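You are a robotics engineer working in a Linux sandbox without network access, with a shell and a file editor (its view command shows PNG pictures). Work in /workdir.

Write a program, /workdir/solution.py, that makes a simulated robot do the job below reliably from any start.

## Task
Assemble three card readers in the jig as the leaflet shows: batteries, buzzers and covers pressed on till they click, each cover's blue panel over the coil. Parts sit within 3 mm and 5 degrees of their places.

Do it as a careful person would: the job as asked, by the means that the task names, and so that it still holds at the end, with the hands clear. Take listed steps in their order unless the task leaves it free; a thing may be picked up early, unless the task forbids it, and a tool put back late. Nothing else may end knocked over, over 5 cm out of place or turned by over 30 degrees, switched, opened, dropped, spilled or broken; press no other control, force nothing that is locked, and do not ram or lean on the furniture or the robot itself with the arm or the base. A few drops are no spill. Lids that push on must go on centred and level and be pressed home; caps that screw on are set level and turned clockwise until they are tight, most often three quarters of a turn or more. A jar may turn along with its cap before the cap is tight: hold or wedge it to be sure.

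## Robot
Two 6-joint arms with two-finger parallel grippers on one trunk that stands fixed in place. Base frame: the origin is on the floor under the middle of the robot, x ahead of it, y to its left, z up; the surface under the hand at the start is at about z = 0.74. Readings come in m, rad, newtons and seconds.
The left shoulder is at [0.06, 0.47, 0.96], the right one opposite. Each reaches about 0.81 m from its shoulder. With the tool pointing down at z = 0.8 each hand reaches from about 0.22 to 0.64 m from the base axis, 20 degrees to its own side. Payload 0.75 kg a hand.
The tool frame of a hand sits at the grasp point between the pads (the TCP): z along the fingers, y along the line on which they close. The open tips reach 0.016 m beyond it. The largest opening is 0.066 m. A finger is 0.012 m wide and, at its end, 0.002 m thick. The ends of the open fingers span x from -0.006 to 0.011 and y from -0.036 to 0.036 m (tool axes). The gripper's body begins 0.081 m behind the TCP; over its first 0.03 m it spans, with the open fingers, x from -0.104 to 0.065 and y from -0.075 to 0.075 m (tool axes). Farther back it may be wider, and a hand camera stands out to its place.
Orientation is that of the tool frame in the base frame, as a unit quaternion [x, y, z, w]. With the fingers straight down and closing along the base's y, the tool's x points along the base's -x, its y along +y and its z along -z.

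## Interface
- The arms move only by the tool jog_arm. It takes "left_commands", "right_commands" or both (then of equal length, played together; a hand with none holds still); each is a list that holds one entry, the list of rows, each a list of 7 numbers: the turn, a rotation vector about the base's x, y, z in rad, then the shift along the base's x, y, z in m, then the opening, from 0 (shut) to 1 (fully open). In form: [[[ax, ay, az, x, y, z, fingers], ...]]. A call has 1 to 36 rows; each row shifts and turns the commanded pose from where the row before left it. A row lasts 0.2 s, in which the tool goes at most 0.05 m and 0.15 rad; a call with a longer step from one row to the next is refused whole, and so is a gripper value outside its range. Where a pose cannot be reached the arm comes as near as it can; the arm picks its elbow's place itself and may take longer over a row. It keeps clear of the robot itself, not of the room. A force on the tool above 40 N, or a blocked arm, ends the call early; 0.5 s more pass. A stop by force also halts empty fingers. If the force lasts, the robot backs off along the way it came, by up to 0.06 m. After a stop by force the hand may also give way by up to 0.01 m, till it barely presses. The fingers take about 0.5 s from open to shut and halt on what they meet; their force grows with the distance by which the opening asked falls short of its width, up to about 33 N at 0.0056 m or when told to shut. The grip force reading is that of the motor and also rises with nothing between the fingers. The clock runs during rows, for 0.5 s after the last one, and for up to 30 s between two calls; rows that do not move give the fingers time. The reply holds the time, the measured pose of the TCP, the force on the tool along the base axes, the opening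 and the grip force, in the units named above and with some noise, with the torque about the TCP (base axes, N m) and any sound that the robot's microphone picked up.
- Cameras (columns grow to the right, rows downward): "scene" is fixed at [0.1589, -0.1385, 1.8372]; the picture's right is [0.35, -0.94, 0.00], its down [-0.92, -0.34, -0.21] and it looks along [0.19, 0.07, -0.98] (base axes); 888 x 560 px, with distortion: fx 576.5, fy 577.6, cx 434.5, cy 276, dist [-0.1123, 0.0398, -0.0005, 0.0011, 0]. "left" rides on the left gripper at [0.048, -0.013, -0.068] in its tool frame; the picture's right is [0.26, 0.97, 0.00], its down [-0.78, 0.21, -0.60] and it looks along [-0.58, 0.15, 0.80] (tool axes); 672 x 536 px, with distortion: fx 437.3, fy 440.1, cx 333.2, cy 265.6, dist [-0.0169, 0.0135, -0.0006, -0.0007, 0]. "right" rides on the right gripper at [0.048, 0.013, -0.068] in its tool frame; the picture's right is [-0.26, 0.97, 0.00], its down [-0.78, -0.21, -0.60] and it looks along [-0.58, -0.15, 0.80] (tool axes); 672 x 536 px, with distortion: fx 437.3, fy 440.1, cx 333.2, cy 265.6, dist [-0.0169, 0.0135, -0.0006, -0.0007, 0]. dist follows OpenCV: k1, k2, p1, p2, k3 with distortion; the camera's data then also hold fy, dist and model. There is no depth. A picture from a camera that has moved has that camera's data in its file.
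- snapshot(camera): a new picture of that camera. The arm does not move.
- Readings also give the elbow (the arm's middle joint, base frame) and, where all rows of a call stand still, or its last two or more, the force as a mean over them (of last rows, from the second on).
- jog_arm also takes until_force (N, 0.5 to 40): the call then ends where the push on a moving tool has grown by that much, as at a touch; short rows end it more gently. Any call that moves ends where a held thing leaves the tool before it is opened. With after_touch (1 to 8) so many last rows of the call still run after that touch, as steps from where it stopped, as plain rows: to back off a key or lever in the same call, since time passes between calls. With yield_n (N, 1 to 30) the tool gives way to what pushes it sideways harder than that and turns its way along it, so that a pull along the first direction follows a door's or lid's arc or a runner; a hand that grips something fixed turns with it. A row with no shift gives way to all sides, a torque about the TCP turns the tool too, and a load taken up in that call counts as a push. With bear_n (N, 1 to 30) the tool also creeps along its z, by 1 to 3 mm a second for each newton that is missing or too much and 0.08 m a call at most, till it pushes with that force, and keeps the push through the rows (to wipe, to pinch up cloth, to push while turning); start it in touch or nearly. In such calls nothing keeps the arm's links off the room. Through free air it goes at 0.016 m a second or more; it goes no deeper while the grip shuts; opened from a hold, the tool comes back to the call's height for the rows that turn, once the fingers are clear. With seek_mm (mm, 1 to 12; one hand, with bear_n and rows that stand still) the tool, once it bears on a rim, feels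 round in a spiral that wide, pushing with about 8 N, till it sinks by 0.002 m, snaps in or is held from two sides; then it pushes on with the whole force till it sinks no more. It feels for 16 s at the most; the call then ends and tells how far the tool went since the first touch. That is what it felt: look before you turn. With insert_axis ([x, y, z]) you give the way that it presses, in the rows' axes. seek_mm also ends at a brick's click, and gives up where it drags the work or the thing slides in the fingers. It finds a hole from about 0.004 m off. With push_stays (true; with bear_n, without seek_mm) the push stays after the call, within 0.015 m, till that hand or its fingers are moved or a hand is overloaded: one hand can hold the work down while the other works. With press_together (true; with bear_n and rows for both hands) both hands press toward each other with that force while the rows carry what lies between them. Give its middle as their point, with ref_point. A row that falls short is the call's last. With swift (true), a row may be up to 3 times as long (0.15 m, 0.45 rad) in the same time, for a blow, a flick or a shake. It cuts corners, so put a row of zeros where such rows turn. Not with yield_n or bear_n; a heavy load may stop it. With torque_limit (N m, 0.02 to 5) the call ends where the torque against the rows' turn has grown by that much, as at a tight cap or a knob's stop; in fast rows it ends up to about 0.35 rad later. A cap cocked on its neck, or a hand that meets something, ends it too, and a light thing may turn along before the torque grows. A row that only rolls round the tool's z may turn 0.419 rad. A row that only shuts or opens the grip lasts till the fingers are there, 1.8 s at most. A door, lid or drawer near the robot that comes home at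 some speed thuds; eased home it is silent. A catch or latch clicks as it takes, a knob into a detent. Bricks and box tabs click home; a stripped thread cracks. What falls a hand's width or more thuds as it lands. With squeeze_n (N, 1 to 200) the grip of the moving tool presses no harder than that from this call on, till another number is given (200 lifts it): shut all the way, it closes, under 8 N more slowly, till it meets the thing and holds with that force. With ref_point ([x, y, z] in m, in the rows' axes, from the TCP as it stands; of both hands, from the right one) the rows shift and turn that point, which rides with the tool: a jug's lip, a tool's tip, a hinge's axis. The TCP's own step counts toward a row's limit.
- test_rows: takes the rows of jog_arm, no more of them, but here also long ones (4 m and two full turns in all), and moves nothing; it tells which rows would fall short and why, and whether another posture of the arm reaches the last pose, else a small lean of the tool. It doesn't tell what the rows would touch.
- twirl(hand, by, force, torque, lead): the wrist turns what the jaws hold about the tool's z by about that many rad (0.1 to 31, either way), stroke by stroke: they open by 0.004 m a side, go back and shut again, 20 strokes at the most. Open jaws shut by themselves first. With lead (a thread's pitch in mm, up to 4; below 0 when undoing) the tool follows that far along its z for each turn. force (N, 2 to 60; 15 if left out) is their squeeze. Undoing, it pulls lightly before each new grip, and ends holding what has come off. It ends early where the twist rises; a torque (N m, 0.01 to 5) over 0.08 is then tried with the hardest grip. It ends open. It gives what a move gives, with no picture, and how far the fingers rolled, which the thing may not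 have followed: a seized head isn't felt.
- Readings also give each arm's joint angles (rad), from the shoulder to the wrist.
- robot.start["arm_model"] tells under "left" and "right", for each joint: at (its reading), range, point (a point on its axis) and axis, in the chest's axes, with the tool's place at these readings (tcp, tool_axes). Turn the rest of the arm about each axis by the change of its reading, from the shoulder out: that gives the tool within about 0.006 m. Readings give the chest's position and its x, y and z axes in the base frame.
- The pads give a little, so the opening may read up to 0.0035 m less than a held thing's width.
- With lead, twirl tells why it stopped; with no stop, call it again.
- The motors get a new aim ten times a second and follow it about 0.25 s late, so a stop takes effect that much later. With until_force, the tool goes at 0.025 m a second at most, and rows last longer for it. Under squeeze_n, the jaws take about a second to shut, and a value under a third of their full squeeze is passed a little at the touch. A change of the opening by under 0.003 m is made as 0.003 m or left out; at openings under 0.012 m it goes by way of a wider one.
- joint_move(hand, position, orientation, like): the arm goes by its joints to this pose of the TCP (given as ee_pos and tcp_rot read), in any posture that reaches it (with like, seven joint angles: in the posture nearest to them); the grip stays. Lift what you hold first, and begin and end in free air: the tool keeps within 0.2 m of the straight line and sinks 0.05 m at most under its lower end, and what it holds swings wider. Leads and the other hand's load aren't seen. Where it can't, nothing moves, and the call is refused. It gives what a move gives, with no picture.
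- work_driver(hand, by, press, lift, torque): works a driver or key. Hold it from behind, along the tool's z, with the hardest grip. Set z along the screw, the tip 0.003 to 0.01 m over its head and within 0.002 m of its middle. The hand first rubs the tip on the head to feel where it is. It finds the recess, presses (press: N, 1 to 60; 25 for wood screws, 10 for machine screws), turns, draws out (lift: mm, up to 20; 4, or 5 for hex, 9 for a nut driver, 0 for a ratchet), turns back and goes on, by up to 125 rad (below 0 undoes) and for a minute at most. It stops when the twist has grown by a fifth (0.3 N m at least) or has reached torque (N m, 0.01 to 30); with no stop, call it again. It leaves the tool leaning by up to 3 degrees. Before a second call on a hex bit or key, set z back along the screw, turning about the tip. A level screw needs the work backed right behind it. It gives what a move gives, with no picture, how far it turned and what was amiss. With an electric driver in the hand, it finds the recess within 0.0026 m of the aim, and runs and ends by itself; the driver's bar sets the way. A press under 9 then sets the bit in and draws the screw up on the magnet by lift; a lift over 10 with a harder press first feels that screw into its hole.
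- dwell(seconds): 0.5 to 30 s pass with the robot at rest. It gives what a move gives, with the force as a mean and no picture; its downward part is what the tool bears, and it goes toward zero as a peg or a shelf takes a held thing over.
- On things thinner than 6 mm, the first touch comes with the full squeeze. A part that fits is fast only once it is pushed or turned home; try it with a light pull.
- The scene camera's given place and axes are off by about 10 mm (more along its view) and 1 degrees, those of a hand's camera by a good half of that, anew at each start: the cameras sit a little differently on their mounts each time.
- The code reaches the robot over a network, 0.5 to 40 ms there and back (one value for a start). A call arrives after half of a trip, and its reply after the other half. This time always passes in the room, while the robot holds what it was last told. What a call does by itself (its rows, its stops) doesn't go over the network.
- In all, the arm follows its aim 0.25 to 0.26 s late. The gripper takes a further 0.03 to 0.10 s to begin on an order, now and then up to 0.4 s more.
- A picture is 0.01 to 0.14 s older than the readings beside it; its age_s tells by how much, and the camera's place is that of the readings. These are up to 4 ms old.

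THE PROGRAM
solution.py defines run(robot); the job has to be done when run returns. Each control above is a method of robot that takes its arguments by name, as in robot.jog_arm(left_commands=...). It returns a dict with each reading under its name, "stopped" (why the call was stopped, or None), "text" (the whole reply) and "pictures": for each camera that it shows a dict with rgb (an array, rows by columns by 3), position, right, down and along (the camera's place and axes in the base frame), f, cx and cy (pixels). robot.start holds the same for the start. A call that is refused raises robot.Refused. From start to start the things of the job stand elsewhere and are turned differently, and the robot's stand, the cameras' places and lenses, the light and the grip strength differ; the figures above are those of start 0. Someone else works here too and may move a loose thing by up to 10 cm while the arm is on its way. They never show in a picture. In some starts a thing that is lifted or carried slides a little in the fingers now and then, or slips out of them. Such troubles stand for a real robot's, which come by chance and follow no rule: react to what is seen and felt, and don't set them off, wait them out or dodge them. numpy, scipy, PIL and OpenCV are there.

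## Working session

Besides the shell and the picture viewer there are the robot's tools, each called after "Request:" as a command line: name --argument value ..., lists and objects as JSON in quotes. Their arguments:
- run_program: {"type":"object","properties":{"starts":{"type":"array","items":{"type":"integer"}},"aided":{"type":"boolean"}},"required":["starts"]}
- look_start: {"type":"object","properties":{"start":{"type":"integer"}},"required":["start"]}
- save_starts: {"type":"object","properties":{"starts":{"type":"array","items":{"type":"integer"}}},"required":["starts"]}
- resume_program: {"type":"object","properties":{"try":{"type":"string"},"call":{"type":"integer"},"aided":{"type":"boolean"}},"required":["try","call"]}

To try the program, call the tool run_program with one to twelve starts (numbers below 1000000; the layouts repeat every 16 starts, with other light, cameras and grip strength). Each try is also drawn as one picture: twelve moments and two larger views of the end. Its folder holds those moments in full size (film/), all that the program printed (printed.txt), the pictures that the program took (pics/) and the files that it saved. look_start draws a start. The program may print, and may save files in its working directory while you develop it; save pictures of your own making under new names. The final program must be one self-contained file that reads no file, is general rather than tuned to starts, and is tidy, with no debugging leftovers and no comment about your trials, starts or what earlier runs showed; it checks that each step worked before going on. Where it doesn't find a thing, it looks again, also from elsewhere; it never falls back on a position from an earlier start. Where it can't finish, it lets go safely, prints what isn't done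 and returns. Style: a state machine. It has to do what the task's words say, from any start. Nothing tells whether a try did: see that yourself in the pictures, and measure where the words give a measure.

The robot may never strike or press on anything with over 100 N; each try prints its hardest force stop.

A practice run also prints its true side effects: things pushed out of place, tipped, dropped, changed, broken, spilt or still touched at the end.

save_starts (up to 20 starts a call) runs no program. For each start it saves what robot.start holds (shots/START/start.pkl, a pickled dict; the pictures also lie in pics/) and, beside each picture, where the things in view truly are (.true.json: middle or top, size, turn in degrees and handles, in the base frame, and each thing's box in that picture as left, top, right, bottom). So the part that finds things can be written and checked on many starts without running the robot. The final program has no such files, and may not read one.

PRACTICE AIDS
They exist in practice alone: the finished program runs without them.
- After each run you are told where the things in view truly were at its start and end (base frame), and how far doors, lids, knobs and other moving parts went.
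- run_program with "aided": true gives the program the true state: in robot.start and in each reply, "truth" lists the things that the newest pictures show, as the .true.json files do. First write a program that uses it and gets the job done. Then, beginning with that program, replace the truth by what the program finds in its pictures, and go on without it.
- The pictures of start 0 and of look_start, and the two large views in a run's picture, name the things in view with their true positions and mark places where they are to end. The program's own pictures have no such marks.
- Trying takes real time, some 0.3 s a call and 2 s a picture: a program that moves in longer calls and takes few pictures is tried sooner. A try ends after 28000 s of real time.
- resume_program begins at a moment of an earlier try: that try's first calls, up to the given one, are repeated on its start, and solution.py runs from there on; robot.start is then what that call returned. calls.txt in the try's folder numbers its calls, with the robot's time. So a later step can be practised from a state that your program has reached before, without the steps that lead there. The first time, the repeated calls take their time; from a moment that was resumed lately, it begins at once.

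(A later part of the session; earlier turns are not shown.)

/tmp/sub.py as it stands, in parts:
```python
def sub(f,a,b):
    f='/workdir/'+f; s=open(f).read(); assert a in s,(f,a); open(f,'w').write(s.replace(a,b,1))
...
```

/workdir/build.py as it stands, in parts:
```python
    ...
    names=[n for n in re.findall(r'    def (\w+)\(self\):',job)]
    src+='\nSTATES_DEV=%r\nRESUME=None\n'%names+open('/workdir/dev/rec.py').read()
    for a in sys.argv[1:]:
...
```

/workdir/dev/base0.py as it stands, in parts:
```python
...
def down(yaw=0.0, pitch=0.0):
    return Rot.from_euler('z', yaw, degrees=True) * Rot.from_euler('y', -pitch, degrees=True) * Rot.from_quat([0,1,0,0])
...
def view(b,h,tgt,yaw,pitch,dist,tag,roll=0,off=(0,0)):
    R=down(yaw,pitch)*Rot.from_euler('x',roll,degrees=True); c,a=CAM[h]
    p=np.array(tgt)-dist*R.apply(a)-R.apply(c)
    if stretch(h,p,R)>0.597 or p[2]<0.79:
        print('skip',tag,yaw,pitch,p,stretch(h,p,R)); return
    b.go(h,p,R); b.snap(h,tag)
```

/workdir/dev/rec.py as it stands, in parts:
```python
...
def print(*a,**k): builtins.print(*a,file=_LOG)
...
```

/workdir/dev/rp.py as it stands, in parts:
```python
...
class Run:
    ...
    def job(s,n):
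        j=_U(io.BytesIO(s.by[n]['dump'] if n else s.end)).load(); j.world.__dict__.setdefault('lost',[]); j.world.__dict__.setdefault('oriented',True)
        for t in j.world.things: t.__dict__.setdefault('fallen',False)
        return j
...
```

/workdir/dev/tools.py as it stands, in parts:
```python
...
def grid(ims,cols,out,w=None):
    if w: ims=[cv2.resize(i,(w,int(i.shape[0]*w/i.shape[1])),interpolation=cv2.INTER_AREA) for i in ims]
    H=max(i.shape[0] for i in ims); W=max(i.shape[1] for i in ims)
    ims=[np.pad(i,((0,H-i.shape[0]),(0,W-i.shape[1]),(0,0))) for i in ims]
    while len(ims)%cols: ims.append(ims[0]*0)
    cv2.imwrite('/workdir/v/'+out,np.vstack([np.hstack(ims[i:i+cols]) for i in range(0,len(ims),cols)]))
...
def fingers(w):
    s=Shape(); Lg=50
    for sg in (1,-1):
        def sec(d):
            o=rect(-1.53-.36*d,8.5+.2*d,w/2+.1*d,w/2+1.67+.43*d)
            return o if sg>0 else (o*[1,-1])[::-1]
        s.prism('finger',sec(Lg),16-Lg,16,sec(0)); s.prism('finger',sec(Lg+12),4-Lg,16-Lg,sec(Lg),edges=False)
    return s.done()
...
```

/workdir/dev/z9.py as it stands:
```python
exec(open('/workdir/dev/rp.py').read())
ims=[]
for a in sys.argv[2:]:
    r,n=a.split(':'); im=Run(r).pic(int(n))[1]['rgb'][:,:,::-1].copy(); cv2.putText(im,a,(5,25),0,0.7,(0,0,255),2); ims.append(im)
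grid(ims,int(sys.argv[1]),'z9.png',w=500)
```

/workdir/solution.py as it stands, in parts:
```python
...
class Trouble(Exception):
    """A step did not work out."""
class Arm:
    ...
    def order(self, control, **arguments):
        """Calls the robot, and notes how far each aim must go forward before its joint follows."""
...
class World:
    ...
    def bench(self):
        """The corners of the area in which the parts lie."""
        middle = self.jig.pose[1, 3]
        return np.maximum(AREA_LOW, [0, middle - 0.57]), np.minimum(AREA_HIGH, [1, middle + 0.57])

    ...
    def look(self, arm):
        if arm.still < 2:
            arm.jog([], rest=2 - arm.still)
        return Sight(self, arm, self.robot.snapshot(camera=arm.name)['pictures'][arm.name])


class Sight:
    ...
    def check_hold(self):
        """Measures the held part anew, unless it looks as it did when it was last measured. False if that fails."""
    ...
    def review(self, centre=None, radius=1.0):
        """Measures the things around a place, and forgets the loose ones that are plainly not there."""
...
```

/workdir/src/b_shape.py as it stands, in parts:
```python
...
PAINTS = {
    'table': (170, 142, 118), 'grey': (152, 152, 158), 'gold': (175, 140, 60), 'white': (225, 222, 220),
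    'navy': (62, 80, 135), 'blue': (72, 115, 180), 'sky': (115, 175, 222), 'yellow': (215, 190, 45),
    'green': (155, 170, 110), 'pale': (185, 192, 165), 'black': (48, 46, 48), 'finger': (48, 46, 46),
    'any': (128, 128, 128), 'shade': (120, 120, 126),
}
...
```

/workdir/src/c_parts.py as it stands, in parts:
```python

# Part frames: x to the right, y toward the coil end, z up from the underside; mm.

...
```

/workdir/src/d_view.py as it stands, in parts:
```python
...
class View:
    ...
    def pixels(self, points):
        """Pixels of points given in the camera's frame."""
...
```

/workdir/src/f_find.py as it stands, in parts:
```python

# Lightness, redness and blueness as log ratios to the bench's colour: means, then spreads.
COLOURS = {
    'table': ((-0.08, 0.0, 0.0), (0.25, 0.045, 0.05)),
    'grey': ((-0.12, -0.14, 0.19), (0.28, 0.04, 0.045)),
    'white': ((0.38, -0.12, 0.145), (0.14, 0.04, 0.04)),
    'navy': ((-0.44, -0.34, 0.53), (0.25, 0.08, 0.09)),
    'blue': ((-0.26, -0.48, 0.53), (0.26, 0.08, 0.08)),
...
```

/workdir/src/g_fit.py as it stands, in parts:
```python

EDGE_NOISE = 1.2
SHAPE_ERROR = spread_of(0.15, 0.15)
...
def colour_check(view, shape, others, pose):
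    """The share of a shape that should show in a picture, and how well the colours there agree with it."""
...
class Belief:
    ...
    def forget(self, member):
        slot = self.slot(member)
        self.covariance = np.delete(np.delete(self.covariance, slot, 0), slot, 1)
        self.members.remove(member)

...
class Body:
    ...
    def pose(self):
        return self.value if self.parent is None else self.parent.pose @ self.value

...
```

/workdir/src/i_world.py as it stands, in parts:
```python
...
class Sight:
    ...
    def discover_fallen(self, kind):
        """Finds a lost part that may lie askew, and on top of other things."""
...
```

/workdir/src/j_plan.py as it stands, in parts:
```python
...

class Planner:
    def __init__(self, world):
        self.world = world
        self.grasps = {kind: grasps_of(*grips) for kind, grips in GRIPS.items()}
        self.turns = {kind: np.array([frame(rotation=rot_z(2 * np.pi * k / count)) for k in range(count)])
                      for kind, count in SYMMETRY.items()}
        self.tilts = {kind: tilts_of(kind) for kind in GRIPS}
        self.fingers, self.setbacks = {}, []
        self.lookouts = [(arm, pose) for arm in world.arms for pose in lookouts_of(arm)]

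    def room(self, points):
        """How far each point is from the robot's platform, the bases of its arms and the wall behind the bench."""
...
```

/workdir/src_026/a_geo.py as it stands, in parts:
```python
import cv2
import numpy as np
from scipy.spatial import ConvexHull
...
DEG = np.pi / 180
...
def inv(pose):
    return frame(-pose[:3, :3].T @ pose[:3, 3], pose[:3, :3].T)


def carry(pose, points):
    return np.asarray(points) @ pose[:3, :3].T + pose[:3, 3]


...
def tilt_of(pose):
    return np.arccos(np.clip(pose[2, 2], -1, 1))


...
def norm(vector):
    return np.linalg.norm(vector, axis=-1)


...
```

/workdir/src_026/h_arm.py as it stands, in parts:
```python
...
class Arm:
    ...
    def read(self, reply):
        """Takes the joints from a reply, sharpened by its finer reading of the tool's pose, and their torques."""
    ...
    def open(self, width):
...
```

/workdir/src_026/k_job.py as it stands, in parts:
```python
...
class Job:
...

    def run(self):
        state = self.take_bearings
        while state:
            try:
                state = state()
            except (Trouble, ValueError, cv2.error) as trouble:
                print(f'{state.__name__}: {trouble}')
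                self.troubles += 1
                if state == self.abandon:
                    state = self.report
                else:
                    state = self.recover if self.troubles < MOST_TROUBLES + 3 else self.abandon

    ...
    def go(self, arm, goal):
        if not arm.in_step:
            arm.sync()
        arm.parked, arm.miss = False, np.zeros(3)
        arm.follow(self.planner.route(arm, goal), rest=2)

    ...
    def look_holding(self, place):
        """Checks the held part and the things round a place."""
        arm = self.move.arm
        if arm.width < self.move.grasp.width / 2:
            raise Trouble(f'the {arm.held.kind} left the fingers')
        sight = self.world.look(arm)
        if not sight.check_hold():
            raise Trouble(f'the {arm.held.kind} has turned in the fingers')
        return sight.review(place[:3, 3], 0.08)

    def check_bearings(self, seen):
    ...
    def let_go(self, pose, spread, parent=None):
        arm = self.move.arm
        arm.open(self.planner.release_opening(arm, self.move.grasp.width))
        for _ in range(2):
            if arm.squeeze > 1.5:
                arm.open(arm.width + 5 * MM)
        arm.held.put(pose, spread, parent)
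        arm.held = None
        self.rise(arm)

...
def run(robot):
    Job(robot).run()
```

```bash
cd /workdir; export OMP_NUM_THREADS=1 OPENBLAS_NUM_THREADS=1; cat > /tmp/e.py <<'EOF'
import sys; sys.path.insert(0,'/workdir/dev')
from sub import *
K='src/k_job.py'
sub('src/a_geo.py','import cv2\n','''"""Assembles three card readers in the jig: chassis, boards, batteries, buzzers and covers, in that order.

The hands' cameras find each thing by its colours and measure it by fitting its shape to the picture's edges. One
Kalman filter takes in all of these fits, and so learns the errors of the arms and cameras along with the poses of the
things. A planner picks arm, grasp and, where a part is out of one arm's reach, a spot on the bench to hand it over.
The state machine, class Job at the end of this file, checks each step by sight, grip width and the click's sound.
"""
import cv2
''')
sub(K,"""        sight = self.world.look(arm)
        if not sight.check_hold():
            raise Trouble(f'the {arm.held.kind} has turned in the fingers')
        return sight.review(place[:3, 3], 0.08)
""","""        for _ in range(2):
            sight = self.world.look(arm)
            if sight.check_hold():
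                return sight.review(place[:3, 3], 0.08)
        raise Trouble(f'the {arm.held.kind} has turned in the fingers')
""")
sub(K,"""    def run(self):
        state""",'''    def run(self):
        """Whatever goes wrong in a state leads to a recovery and, if that does not help, to a safe end."""
        state''')
sub(K,"except (Trouble, ValueError, cv2.error) as trouble:","except Exception as trouble:")
for name,doc in dict(
 survey='Looks over the bench till all parts are found.',
 choose='Decides what is to be done next for the first kind of part that is not yet in all of its seats.',
 search='Looks for a missing part from a new place.',
 drag='Drags a part that cannot be gripped where it lies.',
 approach='Comes over the part and makes sure that it is still there.',
 grip='Grips and lifts the part, and measures how it sits in the fingers.',
 bring='Carries the part over its seat, or over its spot on the bench.',
 put_aside='Carries a part that cannot go where it should over some other spot on the bench.',
 set_down='Lays the part on the bench and finds it there again.',
 insert='Lowers the part into its seat and lets go. A small part is pressed home while it is still held.',
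 inspect='A seat is done once its part has clicked or, if it has no catch, shows level and all the way down.',
 press='Presses the part home with the shut fingertips.',
 finish='Takes the hands clear of the work.').items():
    sub(K,f'    def {name}(self):\n',f'    def {name}(self):\n        """{doc}"""\n')
sub('src/j_plan.py','class Planner:\n','class Planner:\n    """Weighs the ways to grip, carry and set down a part. A cost is infinite where a way is barred."""\n\n')
sub('src/c_parts.py','# Part frames: x to','# ------------------------------------------------------------------- parts\n\n# Part frames: x to')
sub('src/f_find.py','# Lightness, redness','# ------------------------------------------------------- finding by colour\n\n# Lightness, redness')
sub('src/g_fit.py','EDGE_NOISE = 1.2','# -------------------------------------------------------- fitting to edges\n\nEDGE_NOISE = 1.2')
EOF
python3 /tmp/e.py; python3 dev/lint.py; cat > dev/up.py <<'EOF'
def _upgrade(j):
    for a in j.world.arms: a.__dict__.setdefault('miss',np.zeros(3))
EOF
python3 build.py resume=024_start138:329:recover dev/up.py; python3 build.py final; grep -n -B3 -A2 '^# ---' solution.py | grep -v '^--' | awk -F'[-:]' '{print}' | head -90; python3 build.py resume=024_start138:329:recover dev/up.py
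```

```text
once: ['__str__']
attrs never read: set()
no docstring: ['jig_shape', 'chassis_shape', 'board_shape', 'prism', 'done', '__init__', '__init__', '__init__', '__init__', '__init__', '__init__']
2559 lines
built 2661 lines
built 2559 lines
16-UP = np.array([0.0, 0.0, 1.0])
17-
18-
19:# ---------------------------------------------------------------- geometry
20-
21-def spin(vector):
106-    return vector / np.maximum(norm(vector), 1e-12)[..., None]
107-
108-
109:# ------------------------------------------------------------------ shapes
110-
111-PAINTS = {
237-        return start + ((rank + 0.5) / np.repeat(counts, counts))[:, None] * span, unit(span)
238-
239-
240:# ------------------------------------------------------------------- parts
241-
242-# Part frames: x to the right, y toward the coil end, z up from the underside; mm.
336-TUMBLED_SHAPES = {**SHAPES, 'battery': Shape().box('sky', -9, 9, -16, 16, 0.2, 14.6).done(), 'board': board_shape(0.7)}
337-
338-
339:# ------------------------------------------------------------------ vision
340-
341-CONTRAST = np.array([[0.33, 0.34, 0.33], [0.9, 0.0, -0.9], [-0.6, 1.2, -0.6]], np.float32)
462-
463-
464-
465:# -------------------------------------------------------------- kinematics
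466-
467-UPPER_ARM = np.array([0.0596, 0.0, 0.3])
522-    return rot_z(yaw) @ rot_x(roll) @ rot_y(np.pi - pitch)
523-
524-
525:# ------------------------------------------------------- finding by colour
526-
527-# Lightness, redness and blueness as log ratios to the bench's colour: means, then spreads.
674-    return [pose for _, pose in sorted(found, key=lambda item: item[0])]
675-
676-
677:# -------------------------------------------------------- fitting to edges
678-
679-EDGE_NOISE = 1.2
780-    return Fit(view, shape, [], pose, given, np.diag(spread_of(10, 0.5) ** 2), (6, 4, 3, 3), open_air=True)
781-
782-
783:# ------------------------------------------------------------------ belief
784-
785-def variance(spread):
889-        return self.parent is None and self.kind not in ('jig', 'leaflet')
890-
891-
892:# -------------------------------------------------------------------- arms
893-
894-WIDEST = 0.066
1168-                self.jog([], rest=2)
1169-
1170-
1171:# ------------------------------------------------------------------- world
1172-
1173-READERS = 3
1568-        return thing
1569-
1570-
1571:# ---------------------------------------------------------------- planning
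1572-
1573-HOVER = 35 * MM
2073-        return max(routes, key=lambda route: route[0])[1]
2074-
2075-
2076:# ----------------------------------------------------------------- the job
2077-
2078-CLICKING = ('battery', 'buzzer', 'cover')
built 2661 lines
```

Request:
resume_program --try "024_start138" --call 328 --aided true

```text
start 138: the program ran to its end; ended at 1310 s after 679 calls; force stops 0; side effects: none; picture: runs/027_start138/film.png
truly, at the start (base frame, m): reader chassis middle [0.433, 0.235, 0.749], turned 80.0 degrees; reader board middle [0.313, 0.326, 0.756], turned -93.0 degrees; reader chassis middle [0.571, 0.305, 0.749], turned -94.0 degrees; reader board middle [0.313, 0.25, 0.756], turned -88.0 degrees; reader chassis middle [0.515, 0.422, 0.749], turned -44.0 degrees; reader board middle [0.313, 0.172, 0.756], turned -86.0 degrees; battery pack middle [0.358, -0.19, 0.747], turned 128.0 degrees; buzzer middle [0.497, -0.17, 0.747], turned -103.0 degrees; reader cover middle [0.362, -0.342, 0.75], turned 134.0 degrees; battery pack middle [0.318, -0.006, 0.747], turned 43.0 degrees; buzzer middle [0.231, -0.056, 0.747], turned -126.0 degrees; reader cover middle [0.534, -0.273, 0.75], turned 47.0 degrees; battery pack middle [0.304, 0.082, 0.747], turned 18.0 degrees; buzzer middle [0.257, -0.303, 0.747], turned -28.0 degrees; reader cover middle [0.439, -0.455, 0.75], turned -100.0 degrees; leaflet middle [0.627, 0.028, 0.887], turned -93.0 degrees
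truly, at the end (base frame, m): reader chassis middle [0.458, 0.01, 0.766], turned -90.0 degrees; reader board middle [0.481, 0.009, 0.774], turned -90.0 degrees; reader chassis middle [0.459, -0.079, 0.766], turned -90.0 degrees; reader board middle [0.48, 0.1, 0.774], turned -90.0 degrees; reader chassis middle [0.458, 0.1, 0.766], turned -90.0 degrees; reader board middle [0.48, -0.079, 0.774], turned -90.0 degrees; battery pack middle [0.429, -0.067, 0.774], turned 90.0 degrees; buzzer middle [0.427, -0.092, 0.773], turned -95.0 degrees; reader cover middle [0.362, -0.342, 0.75], turned 134.0 degrees; battery pack middle [0.428, 0.112, 0.774], turned 90.0 degrees; buzzer middle [0.231, -0.056, 0.747], turned -126.0 degrees; reader cover middle [0.534, -0.273, 0.75], turned 47.0 degrees; battery pack middle [0.428, 0.022, 0.774], turned 90.0 degrees; buzzer middle [0.426, -0.003, 0.773], turned -91.0 degrees; reader cover middle [0.439, -0.455, 0.75], turned -100.0 degrees; untested board middle [0.256, -0.796, 0.777], turned -90.0 degrees
bring: the right arm was stopped: stopped in row 21 (right hand): the held thing left the tool; the commanded 
Not done: the buzzer of reader 1, the cover of reader 1, the cover of reader 2, the cover of reader 3
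END t=1310 calls=1007 cpu=158
```

```bash
cd /workdir; ./pl 027_start138 | grep -v -E '^ (line|lower|lean|open)' | cut -c1-160 > /tmp/l.txt; head -48 /tmp/l.txt; echo ...; grep -n -E 'buzz\(23|^[a-z]|FALLEN|forget' /tmp/l.txt | head -60
```

```text
[#328 0s] RECOVER 
 unseen #329 chas(460,9)
 look #329 l: leaf q1.00 s3, jig q0.89 s3, boar q0.85 s0
 new boar(461,32) boar q0.92 s1 z40 t178 FALLEN
[#329 0s] APPROACH right boar(461,32) pitch 50 -> spot [310.0 -100.0] cost 43.7 turn 180 rest 62
 look #332 r: jig q0.80 s1, leaf q0.83 s4, chas q0.73 s2, boar q0.81 s1, boar q0.71 s3
[#333 422s] GRIP 
 held #351 q0.82 n288 s0 [-0.1 -0.2 0.1 0.9 -0.0 -0.5]
 look #351 r: boar q0.82 s0, jig q0.85 s1, chas q0.65 s1, boar q0.82 s0
[#351 437s] BRING 
[#352 445s] SET_DOWN 
 look #353 r: 
 forget boar(313,-103)
 look #363 r: 
[#363 454s] APPROACH left boar(316,326) pitch -5 -> spot [490.0 360.0] cost 6.5
 look #366 l: boar q0.96 s1
[#366 463s] GRIP 
 held #382 q0.79 n475 s0 [0.0 -0.1 0.0 -0.1 -0.1 0.2]
 look #382 l: boar q0.79 s0
[#382 476s] BRING 
[#383 480s] SET_DOWN 
 look #384 l: 
 look #397 l: boar q0.95 s1
[#397 492s] APPROACH left boar(490,360) pitch -20 -> nest 1 cost 0.4
 look #399 l: boar q0.93 s1
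[#399 499s] GRIP 
 held #415 q0.87 n352 s1 [-0.2 -0.1 0.2 -0.4 -1.0 -0.0]
 look #415 l: boar q0.87 s1
[#415 512s] BRING 
[#416 517s] INSERT 
 look #417 l: jig q0.76 s2, chas q0.69 s1, chas q0.71 s0, boar q0.78 s1
 look #422 l: jig q0.78 s1, chas q0.64 s0, chas q0.71 s0, boar q0.87 s0
 look #431 l: jig q0.79 s0, chas q0.59 s1, chas q0.72 s0
 look #432 l: jig q0.79 s0, chas q0.60 s1, chas q0.70 s0
 look #433 l: jig q0.79 s0, chas q0.60 s1, chas q0.71 s0
[#445 543s] INSPECT 
 look #446 l: chas q0.64 s1, boar q0.98 s1, jig q0.76 s1, chas q0.70 s1, boar q0.76 s0
 offset [0.6 0.7 0.7 -0.5 -1.3 -0.0]
[#446 543s] SEARCH 
 look #448 l: jig q0.83 s0, chas q0.76 s1, chas q0.71 s0, boar q0.88 s0, cove q0.98 s0, batt q1.00 s0, batt q1.00 s0, batt q1.00 s0, buzz q0.96 s0
 new buzz(233,-57) buzz q0.92 s0 z-3 t2 FALLEN
 new boar(297,-133) boar q0.80 s3 z11 t170 FALLEN
[#448 549s] VISIT 
 forget boar(297,-133)
 look #451 r: batt q1.00 s0
 new boar(298,-134) boar q0.95 s2 z10 t171 FALLEN
 forget boar(298,-134)
 new boar(298,-134) boar q0.99 s0 z10 t171 FALLEN
...
4: new boar(461,32) boar q0.92 s1 z40 t178 FALLEN
13: forget boar(313,-103)
41: new buzz(233,-57) buzz q0.92 s0 z-3 t2 FALLEN
42: new boar(297,-133) boar q0.80 s3 z11 t170 FALLEN
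44: forget boar(297,-133)
46: new boar(298,-134) boar q0.95 s2 z10 t171 FALLEN
47: forget boar(298,-134)
48: new boar(298,-134) boar q0.99 s0 z10 t171 FALLEN
59: forget boar(269,19)
63: new boar(269,18) boar q0.93 s1 z11 t170 FALLEN
65: forget boar(269,18)
69: new boar(269,18) boar q0.83 s2 z10 t170 FALLEN
71: forget boar(269,18)
74: unseen #495 buzz(233,-56)
76: new boar(269,18) boar q0.85 s2 z10 t170 FALLEN
78: forget boar(269,18)
82: new boar(269,18) boar q0.84 s2 z12 t169 FALLEN
84: forget boar(269,18)
87: unseen #503 buzz(234,-56)
89: new boar(270,17) boar q0.90 s0 z7 t176 FALLEN
91: forget boar(270,17)
92: unseen #505 buzz(234,-56)
94: new boar(269,17) boar q0.87 s0 z10 t171 FALLEN
104: forget boar(403,225)
106: new boar(422,266) boar q0.97 s0 z2 t1 FALLEN
108: forget boar(422,266)
110: new boar(421,266) boar q0.88 s0 z0 t1 FALLEN
111: forget boar(421,266)
112: new boar(421,266) boar q0.88 s0 z0 t1 FALLEN
130:bring: the right arm was stopped: stopped in row 21 (right hand): the held thing left the tool; the commanded pose is now the measured one
132: forget boar(462,-65)
136: new boar(436,-43) boar q0.92 s9 z24 t33 FALLEN
138: forget boar(436,-43)
140: new boar(436,-43) boar q0.83 s10 z24 t33 FALLEN
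193: forget batt(307,82)
197: new batt(250,9) batt q1.00 s1 z-0 t4 FALLEN
199: forget batt(250,9)
201: new batt(249,8) batt q1.00 s5 z-0 t4 FALLEN
204: unseen #778 buzz(233,-56)
218: forget buzz(233,-56)
```

```bash
cd /workdir; sed -n '48,112p;200,300p' /tmp/l.txt | cut -c1-140; export OMP_NUM_THREADS=1; python3 dev/z9.py 3 027_start138:353 027_start138:363 027_start138:451 027_start138:778 027_start138:495 027_start138:448
```

```text
 new boar(298,-134) boar q0.99 s0 z10 t171 FALLEN
 offset [54.8 -184.3 -19.6 125.6 -119.7 -10.5]
[#451 558s] APPROACH left boar(298,-134) pitch 50 -> spot [410.0 230.0] cost 43.0 turn 180 rest 62
 look #454 l: boar q0.90 s3, batt q0.96 s1
[#454 571s] GRIP 
 held #471 q0.76 n423 s3 [0.5 0.7 -0.2 0.9 -0.8 -1.6]
 look #471 l: boar q0.76 s3
[#471 585s] BRING 
[#471 585s] PUT_ASIDE 
[#472 589s] SET_DOWN 
 look #473 l: batt q0.88 s4
 forget boar(269,19)
 look #485 l: batt q0.84 s1, buzz q0.99 s0
[#485 600s] SEARCH 
 look #487 l: leaf q1.00 s1, jig q0.81 s1, chas q0.71 s0, chas q0.77 s0, chas q0.76 s0, boar q0.91 s0, cove q0.98 s0, cove q1.00 s0, cove q0
 new boar(269,18) boar q0.93 s1 z11 t170 FALLEN
[#487 605s] VISIT 
 forget boar(269,18)
 look #489 l: batt q0.93 s1, buzz q0.92 s0
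[#489 611s] SEARCH 
 look #491 l: jig q0.78 s1, chas q0.76 s0, chas q0.75 s0, chas q0.78 s0, boar q0.94 s0, boar q0.87 s0, batt q1.00 s0, batt q1.00 s0, batt q0
 new boar(269,18) boar q0.83 s2 z10 t170 FALLEN
[#491 616s] VISIT 
 forget boar(269,18)
 look #493 l: batt q0.93 s0, buzz q0.87 s0
[#493 622s] SEARCH 
 unseen #495 buzz(233,-56)
 look #495 l: leaf q1.00 s1, jig q0.78 s1, chas q0.83 s0, chas q0.75 s0, chas q0.80 s0, boar q0.79 s0, boar q0.85 s0, cove q0.95 s0, cove q0
 new boar(269,18) boar q0.85 s2 z10 t170 FALLEN
[#495 626s] VISIT 
 forget boar(269,18)
 look #497 l: batt q0.94 s0, buzz q0.85 s0
[#497 632s] SEARCH 
 look #499 l: jig q0.78 s3, chas q0.72 s0, chas q0.75 s0, boar q0.93 s0, boar q0.82 s0, batt q1.00 s0, batt q1.00 s0, buzz q0.97 s0
 new boar(269,18) boar q0.84 s2 z12 t169 FALLEN
[#499 637s] VISIT 
 forget boar(269,18)
 look #501 l: batt q0.91 s1, buzz q0.87 s0
[#501 642s] SEARCH 
 unseen #503 buzz(234,-56)
 look #503 l: leaf q1.00 s3, jig q0.81 s0, chas q0.75 s0, chas q0.71 s1, boar q0.92 s0, boar q0.86 s0, batt q1.00 s0, batt q1.00 s0
 new boar(270,17) boar q0.90 s0 z7 t176 FALLEN
[#503 648s] VISIT 
 forget boar(270,17)
 unseen #505 buzz(234,-56)
 look #505 l: batt q0.99 s0, batt q1.00 s1
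 new boar(269,17) boar q0.87 s0 z10 t171 FALLEN
 offset [-96.0 -213.8 -19.6 90.7 -148.8 -11.3]
[#505 654s] APPROACH left boar(269,17) pitch 50 -> spot [400.0 220.0] cost 42.7 turn 180 rest 62
 look #507 l: boar q0.92 s1, batt q0.89 s1, buzz q0.99 s0
[#507 665s] GRIP 
 held #530 q0.68 n427 s1 [0.2 0.8 -0.1 0.1 -0.3 -0.1]
 look #530 l: boar q0.68 s1, batt q0.86 s1
[#530 684s] BRING 
[#531 690s] SET_DOWN 
 look #532 l: chas q0.67 s1
 forget boar(403,225)
 look #542 l: chas q0.74 s0
 new boar(422,266) boar q0.97 s0 z2 t1 FALLEN
[#542 700s] VISIT 
 forget boar(422,266)
 look #544 l: 
 new boar(421,266) boar q0.88 s0 z0 t1 FALLEN
 forget boar(421,266)
 new boar(421,266) boar q0.88 s0 z0 t1 FALLEN
 look #776 l: buzz q0.80 s1
 new batt(249,8) batt q1.00 s5 z-0 t4 FALLEN
 offset [-13.4 181.7 -26.1 -3.1 -3.6 -80.3]
[#776 1005s] APPROACH left batt(249,8) pitch 10 -> nest 1 cost 0.1
 unseen #778 buzz(233,-56)
 look #778 l: batt q1.00 s0
[#778 1008s] GRIP 
 held #790 q0.80 n160 s1 [0.2 0.2 0.7 0.7 -0.3 0.2]
 look #790 l: batt q0.80 s1, buzz q0.70 s0
[#790 1018s] BRING 
[#791 1021s] INSERT 
 look #792 l: jig q0.78 s0, chas q0.74 s0, chas q0.68 s0, boar q0.81 s0, boar q0.85 s1, batt q0.98 s1
 look #797 l: jig q0.80 s1, chas q0.71 s0, chas q0.69 s1, boar q0.75 s0, boar q0.84 s0, batt q0.96 s0
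 #809 None ['heard: snap']
[#812 1042s] INSPECT 
 look #813 l: chas q0.79 s2, batt q0.87 s0, jig q0.80 s1, chas q0.68 s0, boar q0.74 s2, boar q0.83 s0, batt q0.92 s0
 offset [-0.1 -0.0 0.5 0.0 0.1 0.1]
[#813 1042s] VISIT 
 forget buzz(233,-56)
 look #815 l: 
[#815 1047s] SEARCH 
 look #817 l: leaf q0.92 s1, jig q0.69 s2, chas q0.77 s0, chas q0.82 s0, boar q0.79 s0, boar q0.82 s0, batt q0.97 s0, batt q0.96 s0, cove q0
[#817 1054s] SEARCH 
 look #819 l: leaf q0.97 s0, jig q0.82 s0, chas q0.76 s0, chas q0.78 s1, boar q0.96 s0, boar q0.88 s0, batt q0.97 s0, batt q0.97 s0
[#819 1059s] SEARCH 
 look #822 r: leaf q1.00 s0, jig q0.85 s0, chas q0.77 s1, chas q0.77 s1, boar q0.92 s0, boar q0.92 s0, batt q1.00 s0, batt q0.95 s0, cove q1
[#822 1069s] SEARCH 
 look #824 r: jig q0.83 s0, chas q0.71 s0, chas q0.78 s0, boar q0.91 s0, boar q0.90 s0, batt q0.97 s0, batt q0.97 s0, cove q1.00 s1
[#824 1075s] SEARCH 
 look #827 l: 
[#827 1084s] APPROACH right buzz(500,-170) pitch 0 -> nest 2 cost 0.3
 look #830 r: chas q0.61 s9, boar q0.87 s8, buzz q0.77 s2
[#830 1093s] GRIP 
 held #846 q0.89 n71 s1 [0.0 0.1 -0.8 0.1 -1.3 -0.0]
 look #846 r: buzz q0.89 s1, chas q0.58 s3, boar q0.82 s4
[#846 1107s] BRING 
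[#847 1109s] INSERT 
 look #848 r: jig q0.91 s4, chas q0.71 s1, boar q0.95 s0, batt q0.49 s3
 look #856 r: jig q0.95 s2, boar q0.94 s0, batt q0.50 s2
 unseen #869 batt(430,-67)
 look #869 r: jig q0.94 s3, chas q0.78 s0, boar q0.95 s0
 unseen #871 batt(430,-67)
 look #871 r: jig q0.92 s1, chas q0.74 s0, boar q0.96 s0
 look #877 r: jig q0.95 s2, boar q0.94 s0, batt q0.49 s2
 unseen #892 batt(430,-67)
 look #892 r: jig q0.94 s3, boar q0.95 s0
 unseen #894 batt(430,-67)
 look #894 r: jig q0.93 s1, chas q0.75 s0, boar q0.96 s0
 look #900 r: jig q0.95 s1, boar q0.94 s0, batt q0.52 s0
 #913 None ['heard: snap']
[#916 1168s] INSPECT 
 look #917 r: chas q0.66 s0, buzz q0.84 s1, jig q0.94 s2, chas q0.70 s0, boar q0.96 s0, batt q0.58 s1
 offset [0.4 -0.2 -0.4 -0.5 -2.5 -0.1]
[#917 1168s] APPROACH right buzz(260,-302) pitch 10 -> nest 1 cost 0.4
 look #919 r: buzz q0.77 s2
[#919 1173s] GRIP 
 held #935 q0.80 n84 s2 [1.4 -0.4 -0.5 -0.8 -1.9 -0.0]
 look #935 r: buzz q0.80 s2
[#935 1185s] BRING 
[#936 1189s] INSERT 
 look #937 r: jig q0.85 s1, chas q0.70 s1, chas q0.75 s0, boar q0.88 s0, batt q0.94 s0
 look #945 r: jig q0.85 s1, chas q0.63 s1, chas q0.75 s0, boar q0.87 s0, batt q0.89 s0
 #959 None ['heard: snap']
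[#962 1214s] INSPECT 
 look #963 r: chas q0.68 s0, buzz q0.72 s0, jig q0.84 s1, chas q0.73 s1, boar q0.80 s0, batt q0.98 s1
 offset [-0.1 0.4 -0.2 0.1 -0.6 0.0]
[#963 1214s] SEARCH 
 look #965 r: cove q1.00 s1, cove q1.00 s0, cove q1.00 s0
[#965 1219s] SEARCH 
 look #967 r: leaf q0.91 s0, jig q0.93 s7, boar q0.93 s1, boar q0.80 s0, cove q1.00 s1
[#967 1222s] SEARCH 
 unseen #970 batt(431,22)
 look #970 l: leaf q0.98 s1, jig q0.88 s1, chas q0.72 s3, chas q0.75 s1, boar q0.88 s1, boar q0.90 s0, boar q0.82 s0, batt q1.00 s0
[#970 1230s] SEARCH 
 look #972 l: jig q0.63 s0
[#972 1236s] SEARCH 
 look #974 l: 
[#974 1240s] SEARCH 
 look #976 l: leaf q1.00 s0, jig q0.79 s1, chas q0.69 s0, chas q0.76 s0, chas q0.73 s0, boar q0.90 s0, boar q0.85 s0, boar q0.88 s0, batt q0
[#976 1244s] SEARCH 
 look #979 r: cove q0.83 s0, cove q1.00 s0, cove q1.00 s0
[#979 1251s] SEARCH 
 look #981 r: cove q1.00 s1, cove q0.96 s0
[#981 1254s] SEARCH 
 look #983 r: leaf q1.00 s0, jig q0.84 s1, chas q0.80 s0, boar q0.92 s1, batt q0.79 s0, buzz q0.81 s0, cove q1.00 s0, cove q0.99 s0
[#983 1257s] SEARCH 
 look #986 l: 
[#986 1264s] SEARCH 
 look #988 l: leaf q1.00 s1, jig q0.78 s1, boar q0.80 s0
[#988 1267s] SEARCH 
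 look #990 l: 
[#990 1271s] SEARCH 
 look #993 r: cove q1.00 s0, cove q1.00 s0
[#993 1276s] SEARCH 
 look #995 r: leaf q0.99 s0, jig q0.89 s4, chas q0.73 s1, chas q0.84 s0, boar q0.90 s0, boar q0.84 s0, batt q1.00 s0, buzz q0.82 s0, cove q1
[#995 1280s] SEARCH 
 look #997 r: jig q0.79 s1, boar q0.79 s0, cove q1.00 s0, cove q1.00 s1
[#997 1284s] SEARCH 
 look #999 r: jig q0.85 s1, chas q0.70 s0, chas q0.73 s0, boar q0.93 s0, boar q0.97 s0, batt q1.00 s0, batt q0.76 s0, buzz q0.97 s0, buzz q0
[#999 1288s] SEARCH 
 look #1001 r: leaf q0.84 s4, jig q0.92 s3, chas q0.73 s2, chas q0.76 s0, boar q0.91 s0, boar q0.81 s0, boar q0.76 s0, batt q0.88 s0, buzz q
```

View /workdir/v/z9.png

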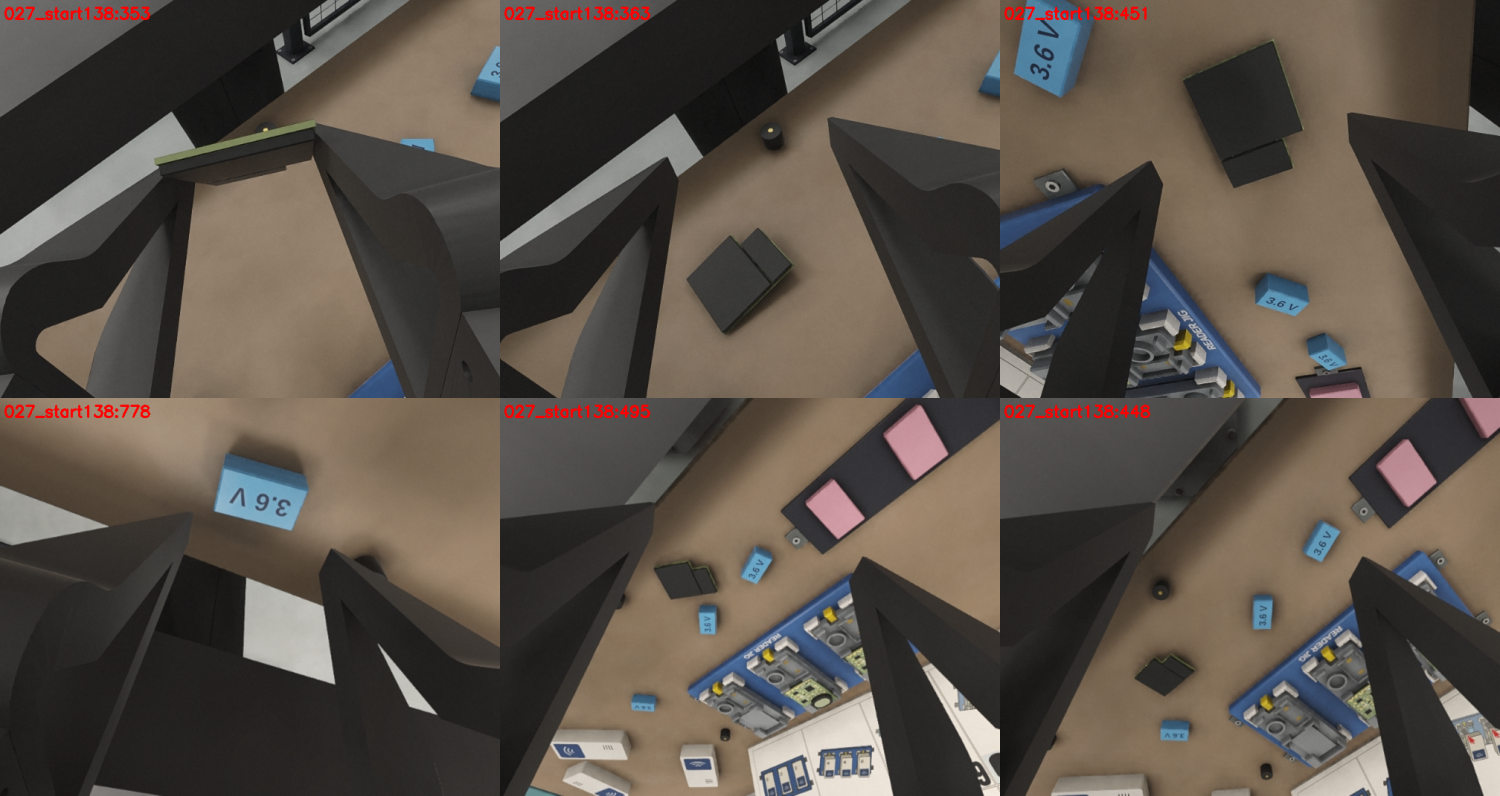

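```bash
cd /workdir; export OMP_NUM_THREADS=1; ./pl 024_start138 | grep -n -E 'buzz\(23' | head; cat > /tmp/u7.py <<'EOF'
exec(open('/workdir/dev/rp.py').read())
R=Run('027_start138'); P=np.array([0.233,-0.056,0.747])
for n in R.snaps:
    if n<813: continue
    j=R.job(n); h=R.by[n]['args']['camera']; arm=j.world.arms[h=='right']; x,y,z=carry(inv(arm.camera.pose),P)
    if z>0 and abs(x/z)<0.76 and abs(y/z)<0.6: print(n,h,np.round([333+437*x/z,265+440*y/z,z*1e3]))
EOF
python3 /tmp/u7.py; python3 dev/z9.py 3 027_start138:485 027_start138:489 027_start138:493 027_start138:815 027_start138:817 027_start138:819
```

```text
5: new buzz(230,-58) buzz q0.62 s0 z0 t0 
116: unseen #150 buzz(233,-57)
117: forget buzz(233,-57)
275: new buzz(234,-57) buzz q0.75 s1 z0 t2 FALLEN
321: unseen #413 buzz(233,-57)
815 left [331. 162. 145.]
817 left [170. 201. 350.]
819 left [122.  88. 258.]
822 right [357. 107. 329.]
824 right [362. 197. 346.]
848 right [361. 426. 280.]
856 right [358. 456. 264.]
869 right [367. 471. 260.]
871 right [367. 451. 270.]
877 right [362. 456. 265.]
892 right [363. 468. 260.]
894 right [366. 449. 271.]
900 right [359. 459. 263.]
917 right [361. 426. 282.]
976 left [ 51. 287. 310.]
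983 right [492.  68. 315.]
999 right [377. 200. 342.]
```

View /workdir/v/z9.png

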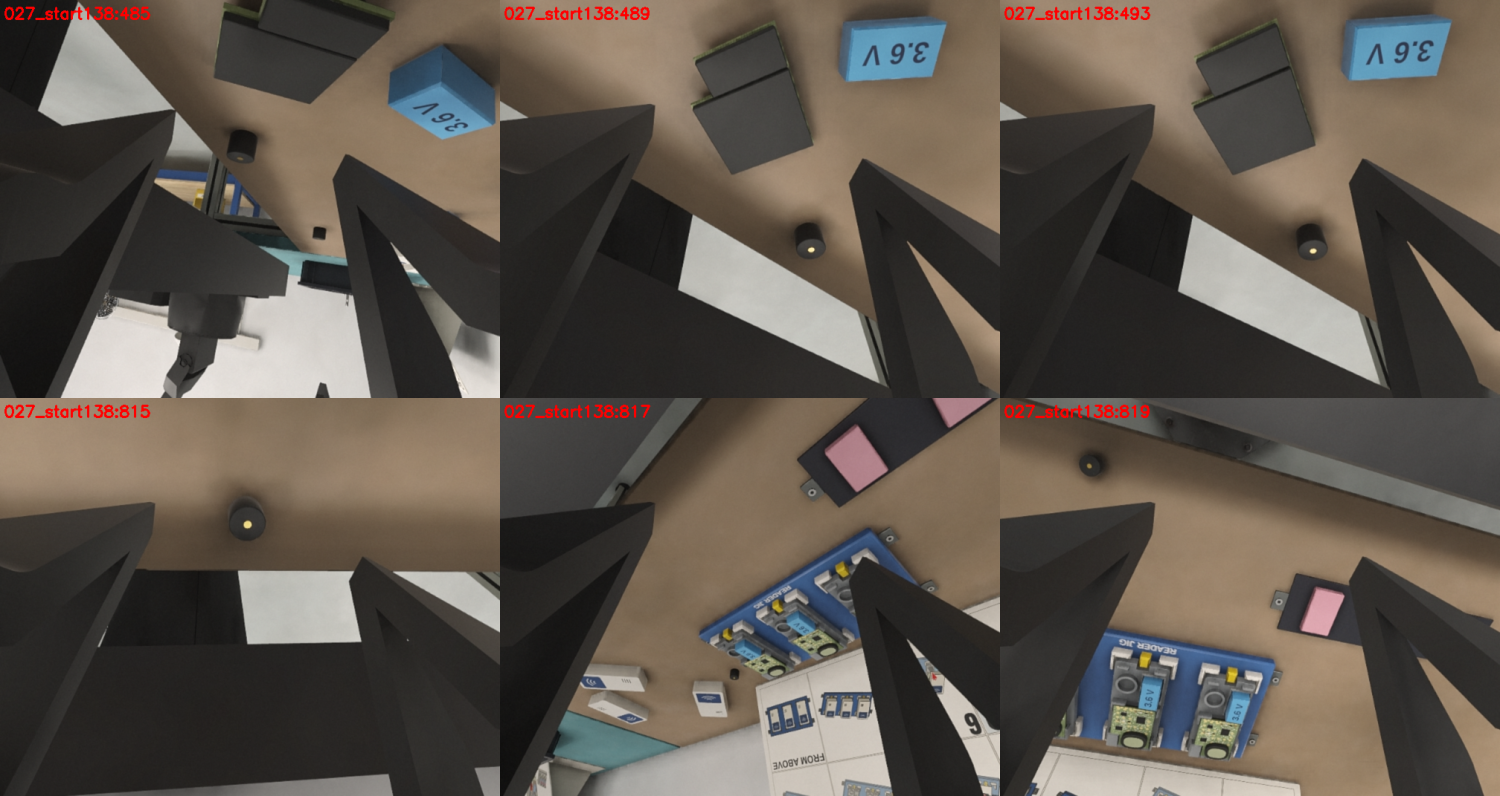

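```bash
cd /workdir; export OMP_NUM_THREADS=1; cat > dev/u8.py <<'EOF'
exec(open('/workdir/dev/rp.py').read())
# why a kind is not found near a place: u8 kind x y RUN:n...
kind=sys.argv[1]; P=np.array([float(sys.argv[2]),float(sys.argv[3]),0.747]); ims=[]
_fs=fit_shape
for a in sys.argv[4:]:
    r,n=a.split(':'); S=Run(r).sight(int(n)); w=S.world
    for t in list(w.things):
        if t.kind==kind and norm(t.middle-P)<0.03: w.forget(t)
    S.review(); px=S.view.pixels(carry(inv(S.view.pose),P)).round().astype(int)
    rel=S.features-S.arm.bench_colour
    print(a,'bench',np.round(S.arm.bench_colour,2),'at',px,np.round(np.median(rel[px[1]-6:px[1]+7,px[0]-6:px[0]+7].reshape(-1,3),0),2),{k:round(float(v[px[1]-6:px[1]+7,px[0]-6:px[0]+7].mean()),2) for k,v in S.view.chances.items() if v[px[1]-6:px[1]+7,px[0]-6:px[0]+7].mean()>0.05})
    def fit_shape(view,shape,others,exp,prior):
        f=_fs(view,shape,others,exp,prior)
        if f and norm((view.pose@exp)[:2,3]-P[:2])<0.04: print('    fit',np.round((view.pose@f.pose)[:3,3]*1e3),'t%.0f q%.2f n%d s%.0f m%.2f'%(tilt_of(view.pose@f.pose)/DEG,f.quality,f.count,f.surprise,f.merit),np.round(colour_check(view,shape,others,f.pose),2))
        return f
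    print('   ->',S.discover_fallen(kind)); fit_shape=_fs
    names=list(COLOURS); pal=np.array([PAINTS[k] for k in names],float); pal[names.index('black')]=(255,0,255)
    C=np.stack([S.view.chances[k] for k in names],-1)@pal; ims+=[S.view.rgb[:,:,::-1].copy(),C[:,:,::-1].astype(np.uint8)]
grid(ims,4,'z9.png',w=420)
EOF
python3 dev/u8.py buzzer 0.233 -0.056 027_start138:815 027_start138:819 027_start138:822 027_start138:983 024_start138:150; cp v/z9.png v/z8.png; python3 dev/u8.py board 0.269 0.018 027_start138:485 027_start138:489;
```

```text
027_start138:815 bench [ 4.87  0.15 -0.2 ] at [331 162] [-0.77 -0.11  0.15] {'table': 0.08, 'grey': 0.08, 'yellow': 0.13, 'green': 0.08, 'black': 0.62}
    fit [233. -56. 739.] t1 q0.55 n62 s1 m0.54 [1.   0.86]
    fit [227. -56. 748.] t90 q0.33 n63 s0 m0.33 [1.   0.77]
    fit [228. -59. 748.] t90 q0.37 n62 s0 m0.37 [1.   0.77]
    fit [229. -60. 747.] t90 q0.33 n61 s1 m0.32 [1.   0.76]
    fit [233. -63. 748.] t90 q0.31 n45 s0 m0.31 [1.   0.81]
    fit [236. -63. 748.] t90 q0.21 n43 s0 m0.21 [1.   0.79]
    fit [239. -60. 748.] t90 q0.15 n54 s0 m0.15 [1.  0.8]
    fit [219. -56. 741.] t1 q0.14 n60 s3 m0.13 [1.   0.35]
    fit [218. -56. 748.] t90 q0.14 n60 s0 m0.14 [1.   0.54]
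    fit [212. -60. 748.] t90 q0.20 n61 s4 m0.19 [1.  0.3]
    fit [214. -64. 748.] t90 q0.17 n58 s3 m0.16 [1.   0.27]
    fit [229. -63. 748.] t89 q0.29 n57 s2 m0.29 [1.   0.73]
    fit [217. -67. 749.] t91 q0.23 n42 s12 m0.19 [1.   0.18]
    fit [226. -59. 748.] t91 q0.15 n50 s2 m0.15 [1.   0.32]
    fit [199. -54. 748.] t90 q0.41 n39 s5 m0.39 [1.   0.96]
    fit [201. -49. 748.] t90 q0.25 n51 s1 m0.25 [1.   0.97]
   -> None
027_start138:819 bench [ 4.9   0.16 -0.21] at [123  89] [-0.98 -0.12  0.13] {'table': 0.07, 'yellow': 0.18, 'black': 0.71}
    fit [233. -55. 740.] t0 q0.46 n30 s0 m0.46 [1.   0.95]
    fit [226. -56. 748.] t90 q0.21 n25 s0 m0.21 [1.   0.89]
    fit [228. -60. 748.] t90 q0.27 n22 s0 m0.24 [1.   0.88]
    fit [232. -61. 748.] t90 q0.29 n31 s0 m0.29 [1.   0.85]
    fit [234. -62. 748.] t90 q0.33 n30 s0 m0.33 [1.   0.88]
    fit [236. -61. 748.] t90 q0.38 n30 s0 m0.38 [1.  0.9]
    fit [238. -59. 748.] t90 q0.41 n30 s0 m0.41 [1.  0.9]
    fit [208. -31. 748.] t90 q0.27 n32 s0 m0.27 [1.   0.32]
    fit [208. -28. 748.] t90 q0.07 n32 s0 m0.07 [1.  0.3]
    fit [214. -27. 748.] t90 q0.09 n29 s1 m0.09 [1.   0.29]
    fit [207. -70. 740.] t0 q0.18 n28 s0 m0.18 [1.  0.3]
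    fit [200. -71. 748.] t90 q0.21 n21 s0 m0.18 [1.  0.3]
    fit [200. -69. 748.] t90 q0.32 n22 s6 m0.26 [1.   0.31]
    fit [207. -76. 748.] t90 q0.28 n27 s6 m0.26 [1.  0.3]
    fit [208. -77. 748.] t90 q0.24 n27 s0 m0.24 [1.  0.3]
    fit [208. -79. 748.] t90 q0.25 n30 s6 m0.23 [1.   0.27]
    fit [215. -71. 748.] t90 q0.08 n30 s1 m0.08 [1.   0.26]
    fit [208. -46. 740.] t0 q0.19 n30 s1 m0.19 [1.   0.48]
    fit [200. -43. 748.] t90 q0.21 n26 s0 m0.21 [1.   0.49]
    fit [203. -48. 748.] t90 q0.21 n27 s1 m0.21 [1.   0.45]
    fit [206. -47. 748.] t90 q0.15 n29 s1 m0.15 [1.   0.42]
    fit [208. -50. 748.] t90 q0.27 n29 s0 m0.27 [1.   0.48]
    fit [209. -49. 748.] t90 q0.03 n31 s0 m0.03 [1.   0.43]
    fit [215. -43. 748.] t90 q0.13 n28 s1 m0.12 [1.  0.4]
   -> None
027_start138:822 bench [ 4.75  0.14 -0.19] at [357 108] [-0.84 -0.12  0.13] {'table': 0.11, 'grey': 0.05, 'yellow': 0.09, 'black': 0.73}
    fit [234. -56. 740.] t0 q0.48 n17 s0 m0.32 [1.   0.88]
    fit [233. -48. 748.] t90 q0.23 n19 s7 m0.16 [1.   0.36]
    fit [228. -59. 748.] t90 q0.14 n24 s0 m0.13 [1.   0.85]
    fit [231. -60. 748.] t90 q0.30 n19 s0 m0.23 [1.   0.82]
    fit [233. -63. 748.] t90 q0.15 n20 s0 m0.12 [1.   0.84]
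    fit [236. -62. 748.] t90 q0.26 n19 s0 m0.20 [1.   0.83]
    fit [239. -59. 748.] t90 q0.11 n19 s0 m0.09 [1.   0.85]
    fit [257. -79. 740.] t0 q0.00 n16 s0 m0.00 [1.   0.04]
    fit [250. -79. 748.] t90 q0.00 n21 s0 m0.00 [1. 0.]
    fit [251. -82. 748.] t90 q0.00 n20 s0 m0.00 [1. 0.]
    fit [254. -85. 748.] t90 q0.00 n24 s0 m0.00 [1.   0.01]
    fit [257. -86. 748.] t90 q0.00 n20 s0 m0.00 [1. 0.]
    fit [257. -34. 740.] t0 q0.00 n15 s0 m0.00 [1.   0.04]
    fit [250. -34. 748.] t90 q0.00 n21 s0 m0.00 [1. 0.]
    fit [251. -37. 748.] t90 q0.00 n20 s0 m0.00 [1. 0.]
    fit [254. -40. 748.] t90 q0.00 n20 s0 m0.00 [1. 0.]
    fit [257. -41. 748.] t90 q0.00 n20 s0 m0.00 [1. 0.]
    fit [261. -40. 748.] t90 q0.00 n19 s0 m0.00 [1. 0.]
    fit [263. -37. 748.] t90 q0.00 n20 s0 m0.00 [1. 0.]
   -> None
027_start138:983 bench [ 4.72  0.14 -0.19] at [491  70] [-0.86 -0.13  0.15] {'table': 0.1, 'grey': 0.05, 'yellow': 0.09, 'black': 0.74}
    fit [233. -55. 740.] t0 q0.67 n22 s0 m0.59 [1.  0.9]
    fit [225. -55. 748.] t90 q0.15 n23 s0 m0.14 [1.   0.87]
    fit [228. -59. 748.] t90 q0.18 n17 s0 m0.12 [1.   0.85]
    fit [229. -61. 748.] t90 q0.21 n23 s0 m0.19 [1.   0.86]
    fit [233. -63. 748.] t90 q0.16 n21 s0 m0.13 [1.   0.88]
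    fit [237. -62. 748.] t90 q0.21 n22 s0 m0.18 [1.   0.88]
    fit [239. -58. 748.] t90 q0.35 n23 s0 m0.32 [1.   0.86]
   -> None
024_start138:150 bench [ 4.64  0.14 -0.19] at [33 24] [-0.62 -0.13  0.17] {'grey': 0.5, 'black': 0.5}
    fit [232. -57. 739.] t1 q0.43 n45 s0 m0.43 [0.74 0.76]
    fit [226. -58. 748.] t90 q0.40 n38 s0 m0.40 [0.77 0.71]
    fit [225. -59. 748.] t89 q0.42 n35 s2 m0.42 [0.7  0.71]
    fit [227. -62. 748.] t90 q0.26 n21 s0 m0.21 [0.64 0.68]
    fit [232. -64. 748.] t90 q0.26 n23 s0 m0.24 [0.82 0.72]
    fit [237. -63. 748.] t89 q0.13 n32 s1 m0.13 [0.74 0.73]
    fit [238. -62. 748.] t90 q0.11 n37 s0 m0.11 [0.81 0.69]
   -> None
027_start138:485 bench [ 4.83  0.15 -0.2 ] at [378  70] [-0.76 -0.13  0.17] {'grey': 0.22, 'black': 0.78}
   -> None
027_start138:489 bench [ 4.82  0.15 -0.2 ] at [332 149] [-0.47 -0.13  0.16] {'grey': 0.82, 'black': 0.17}
   -> None
```

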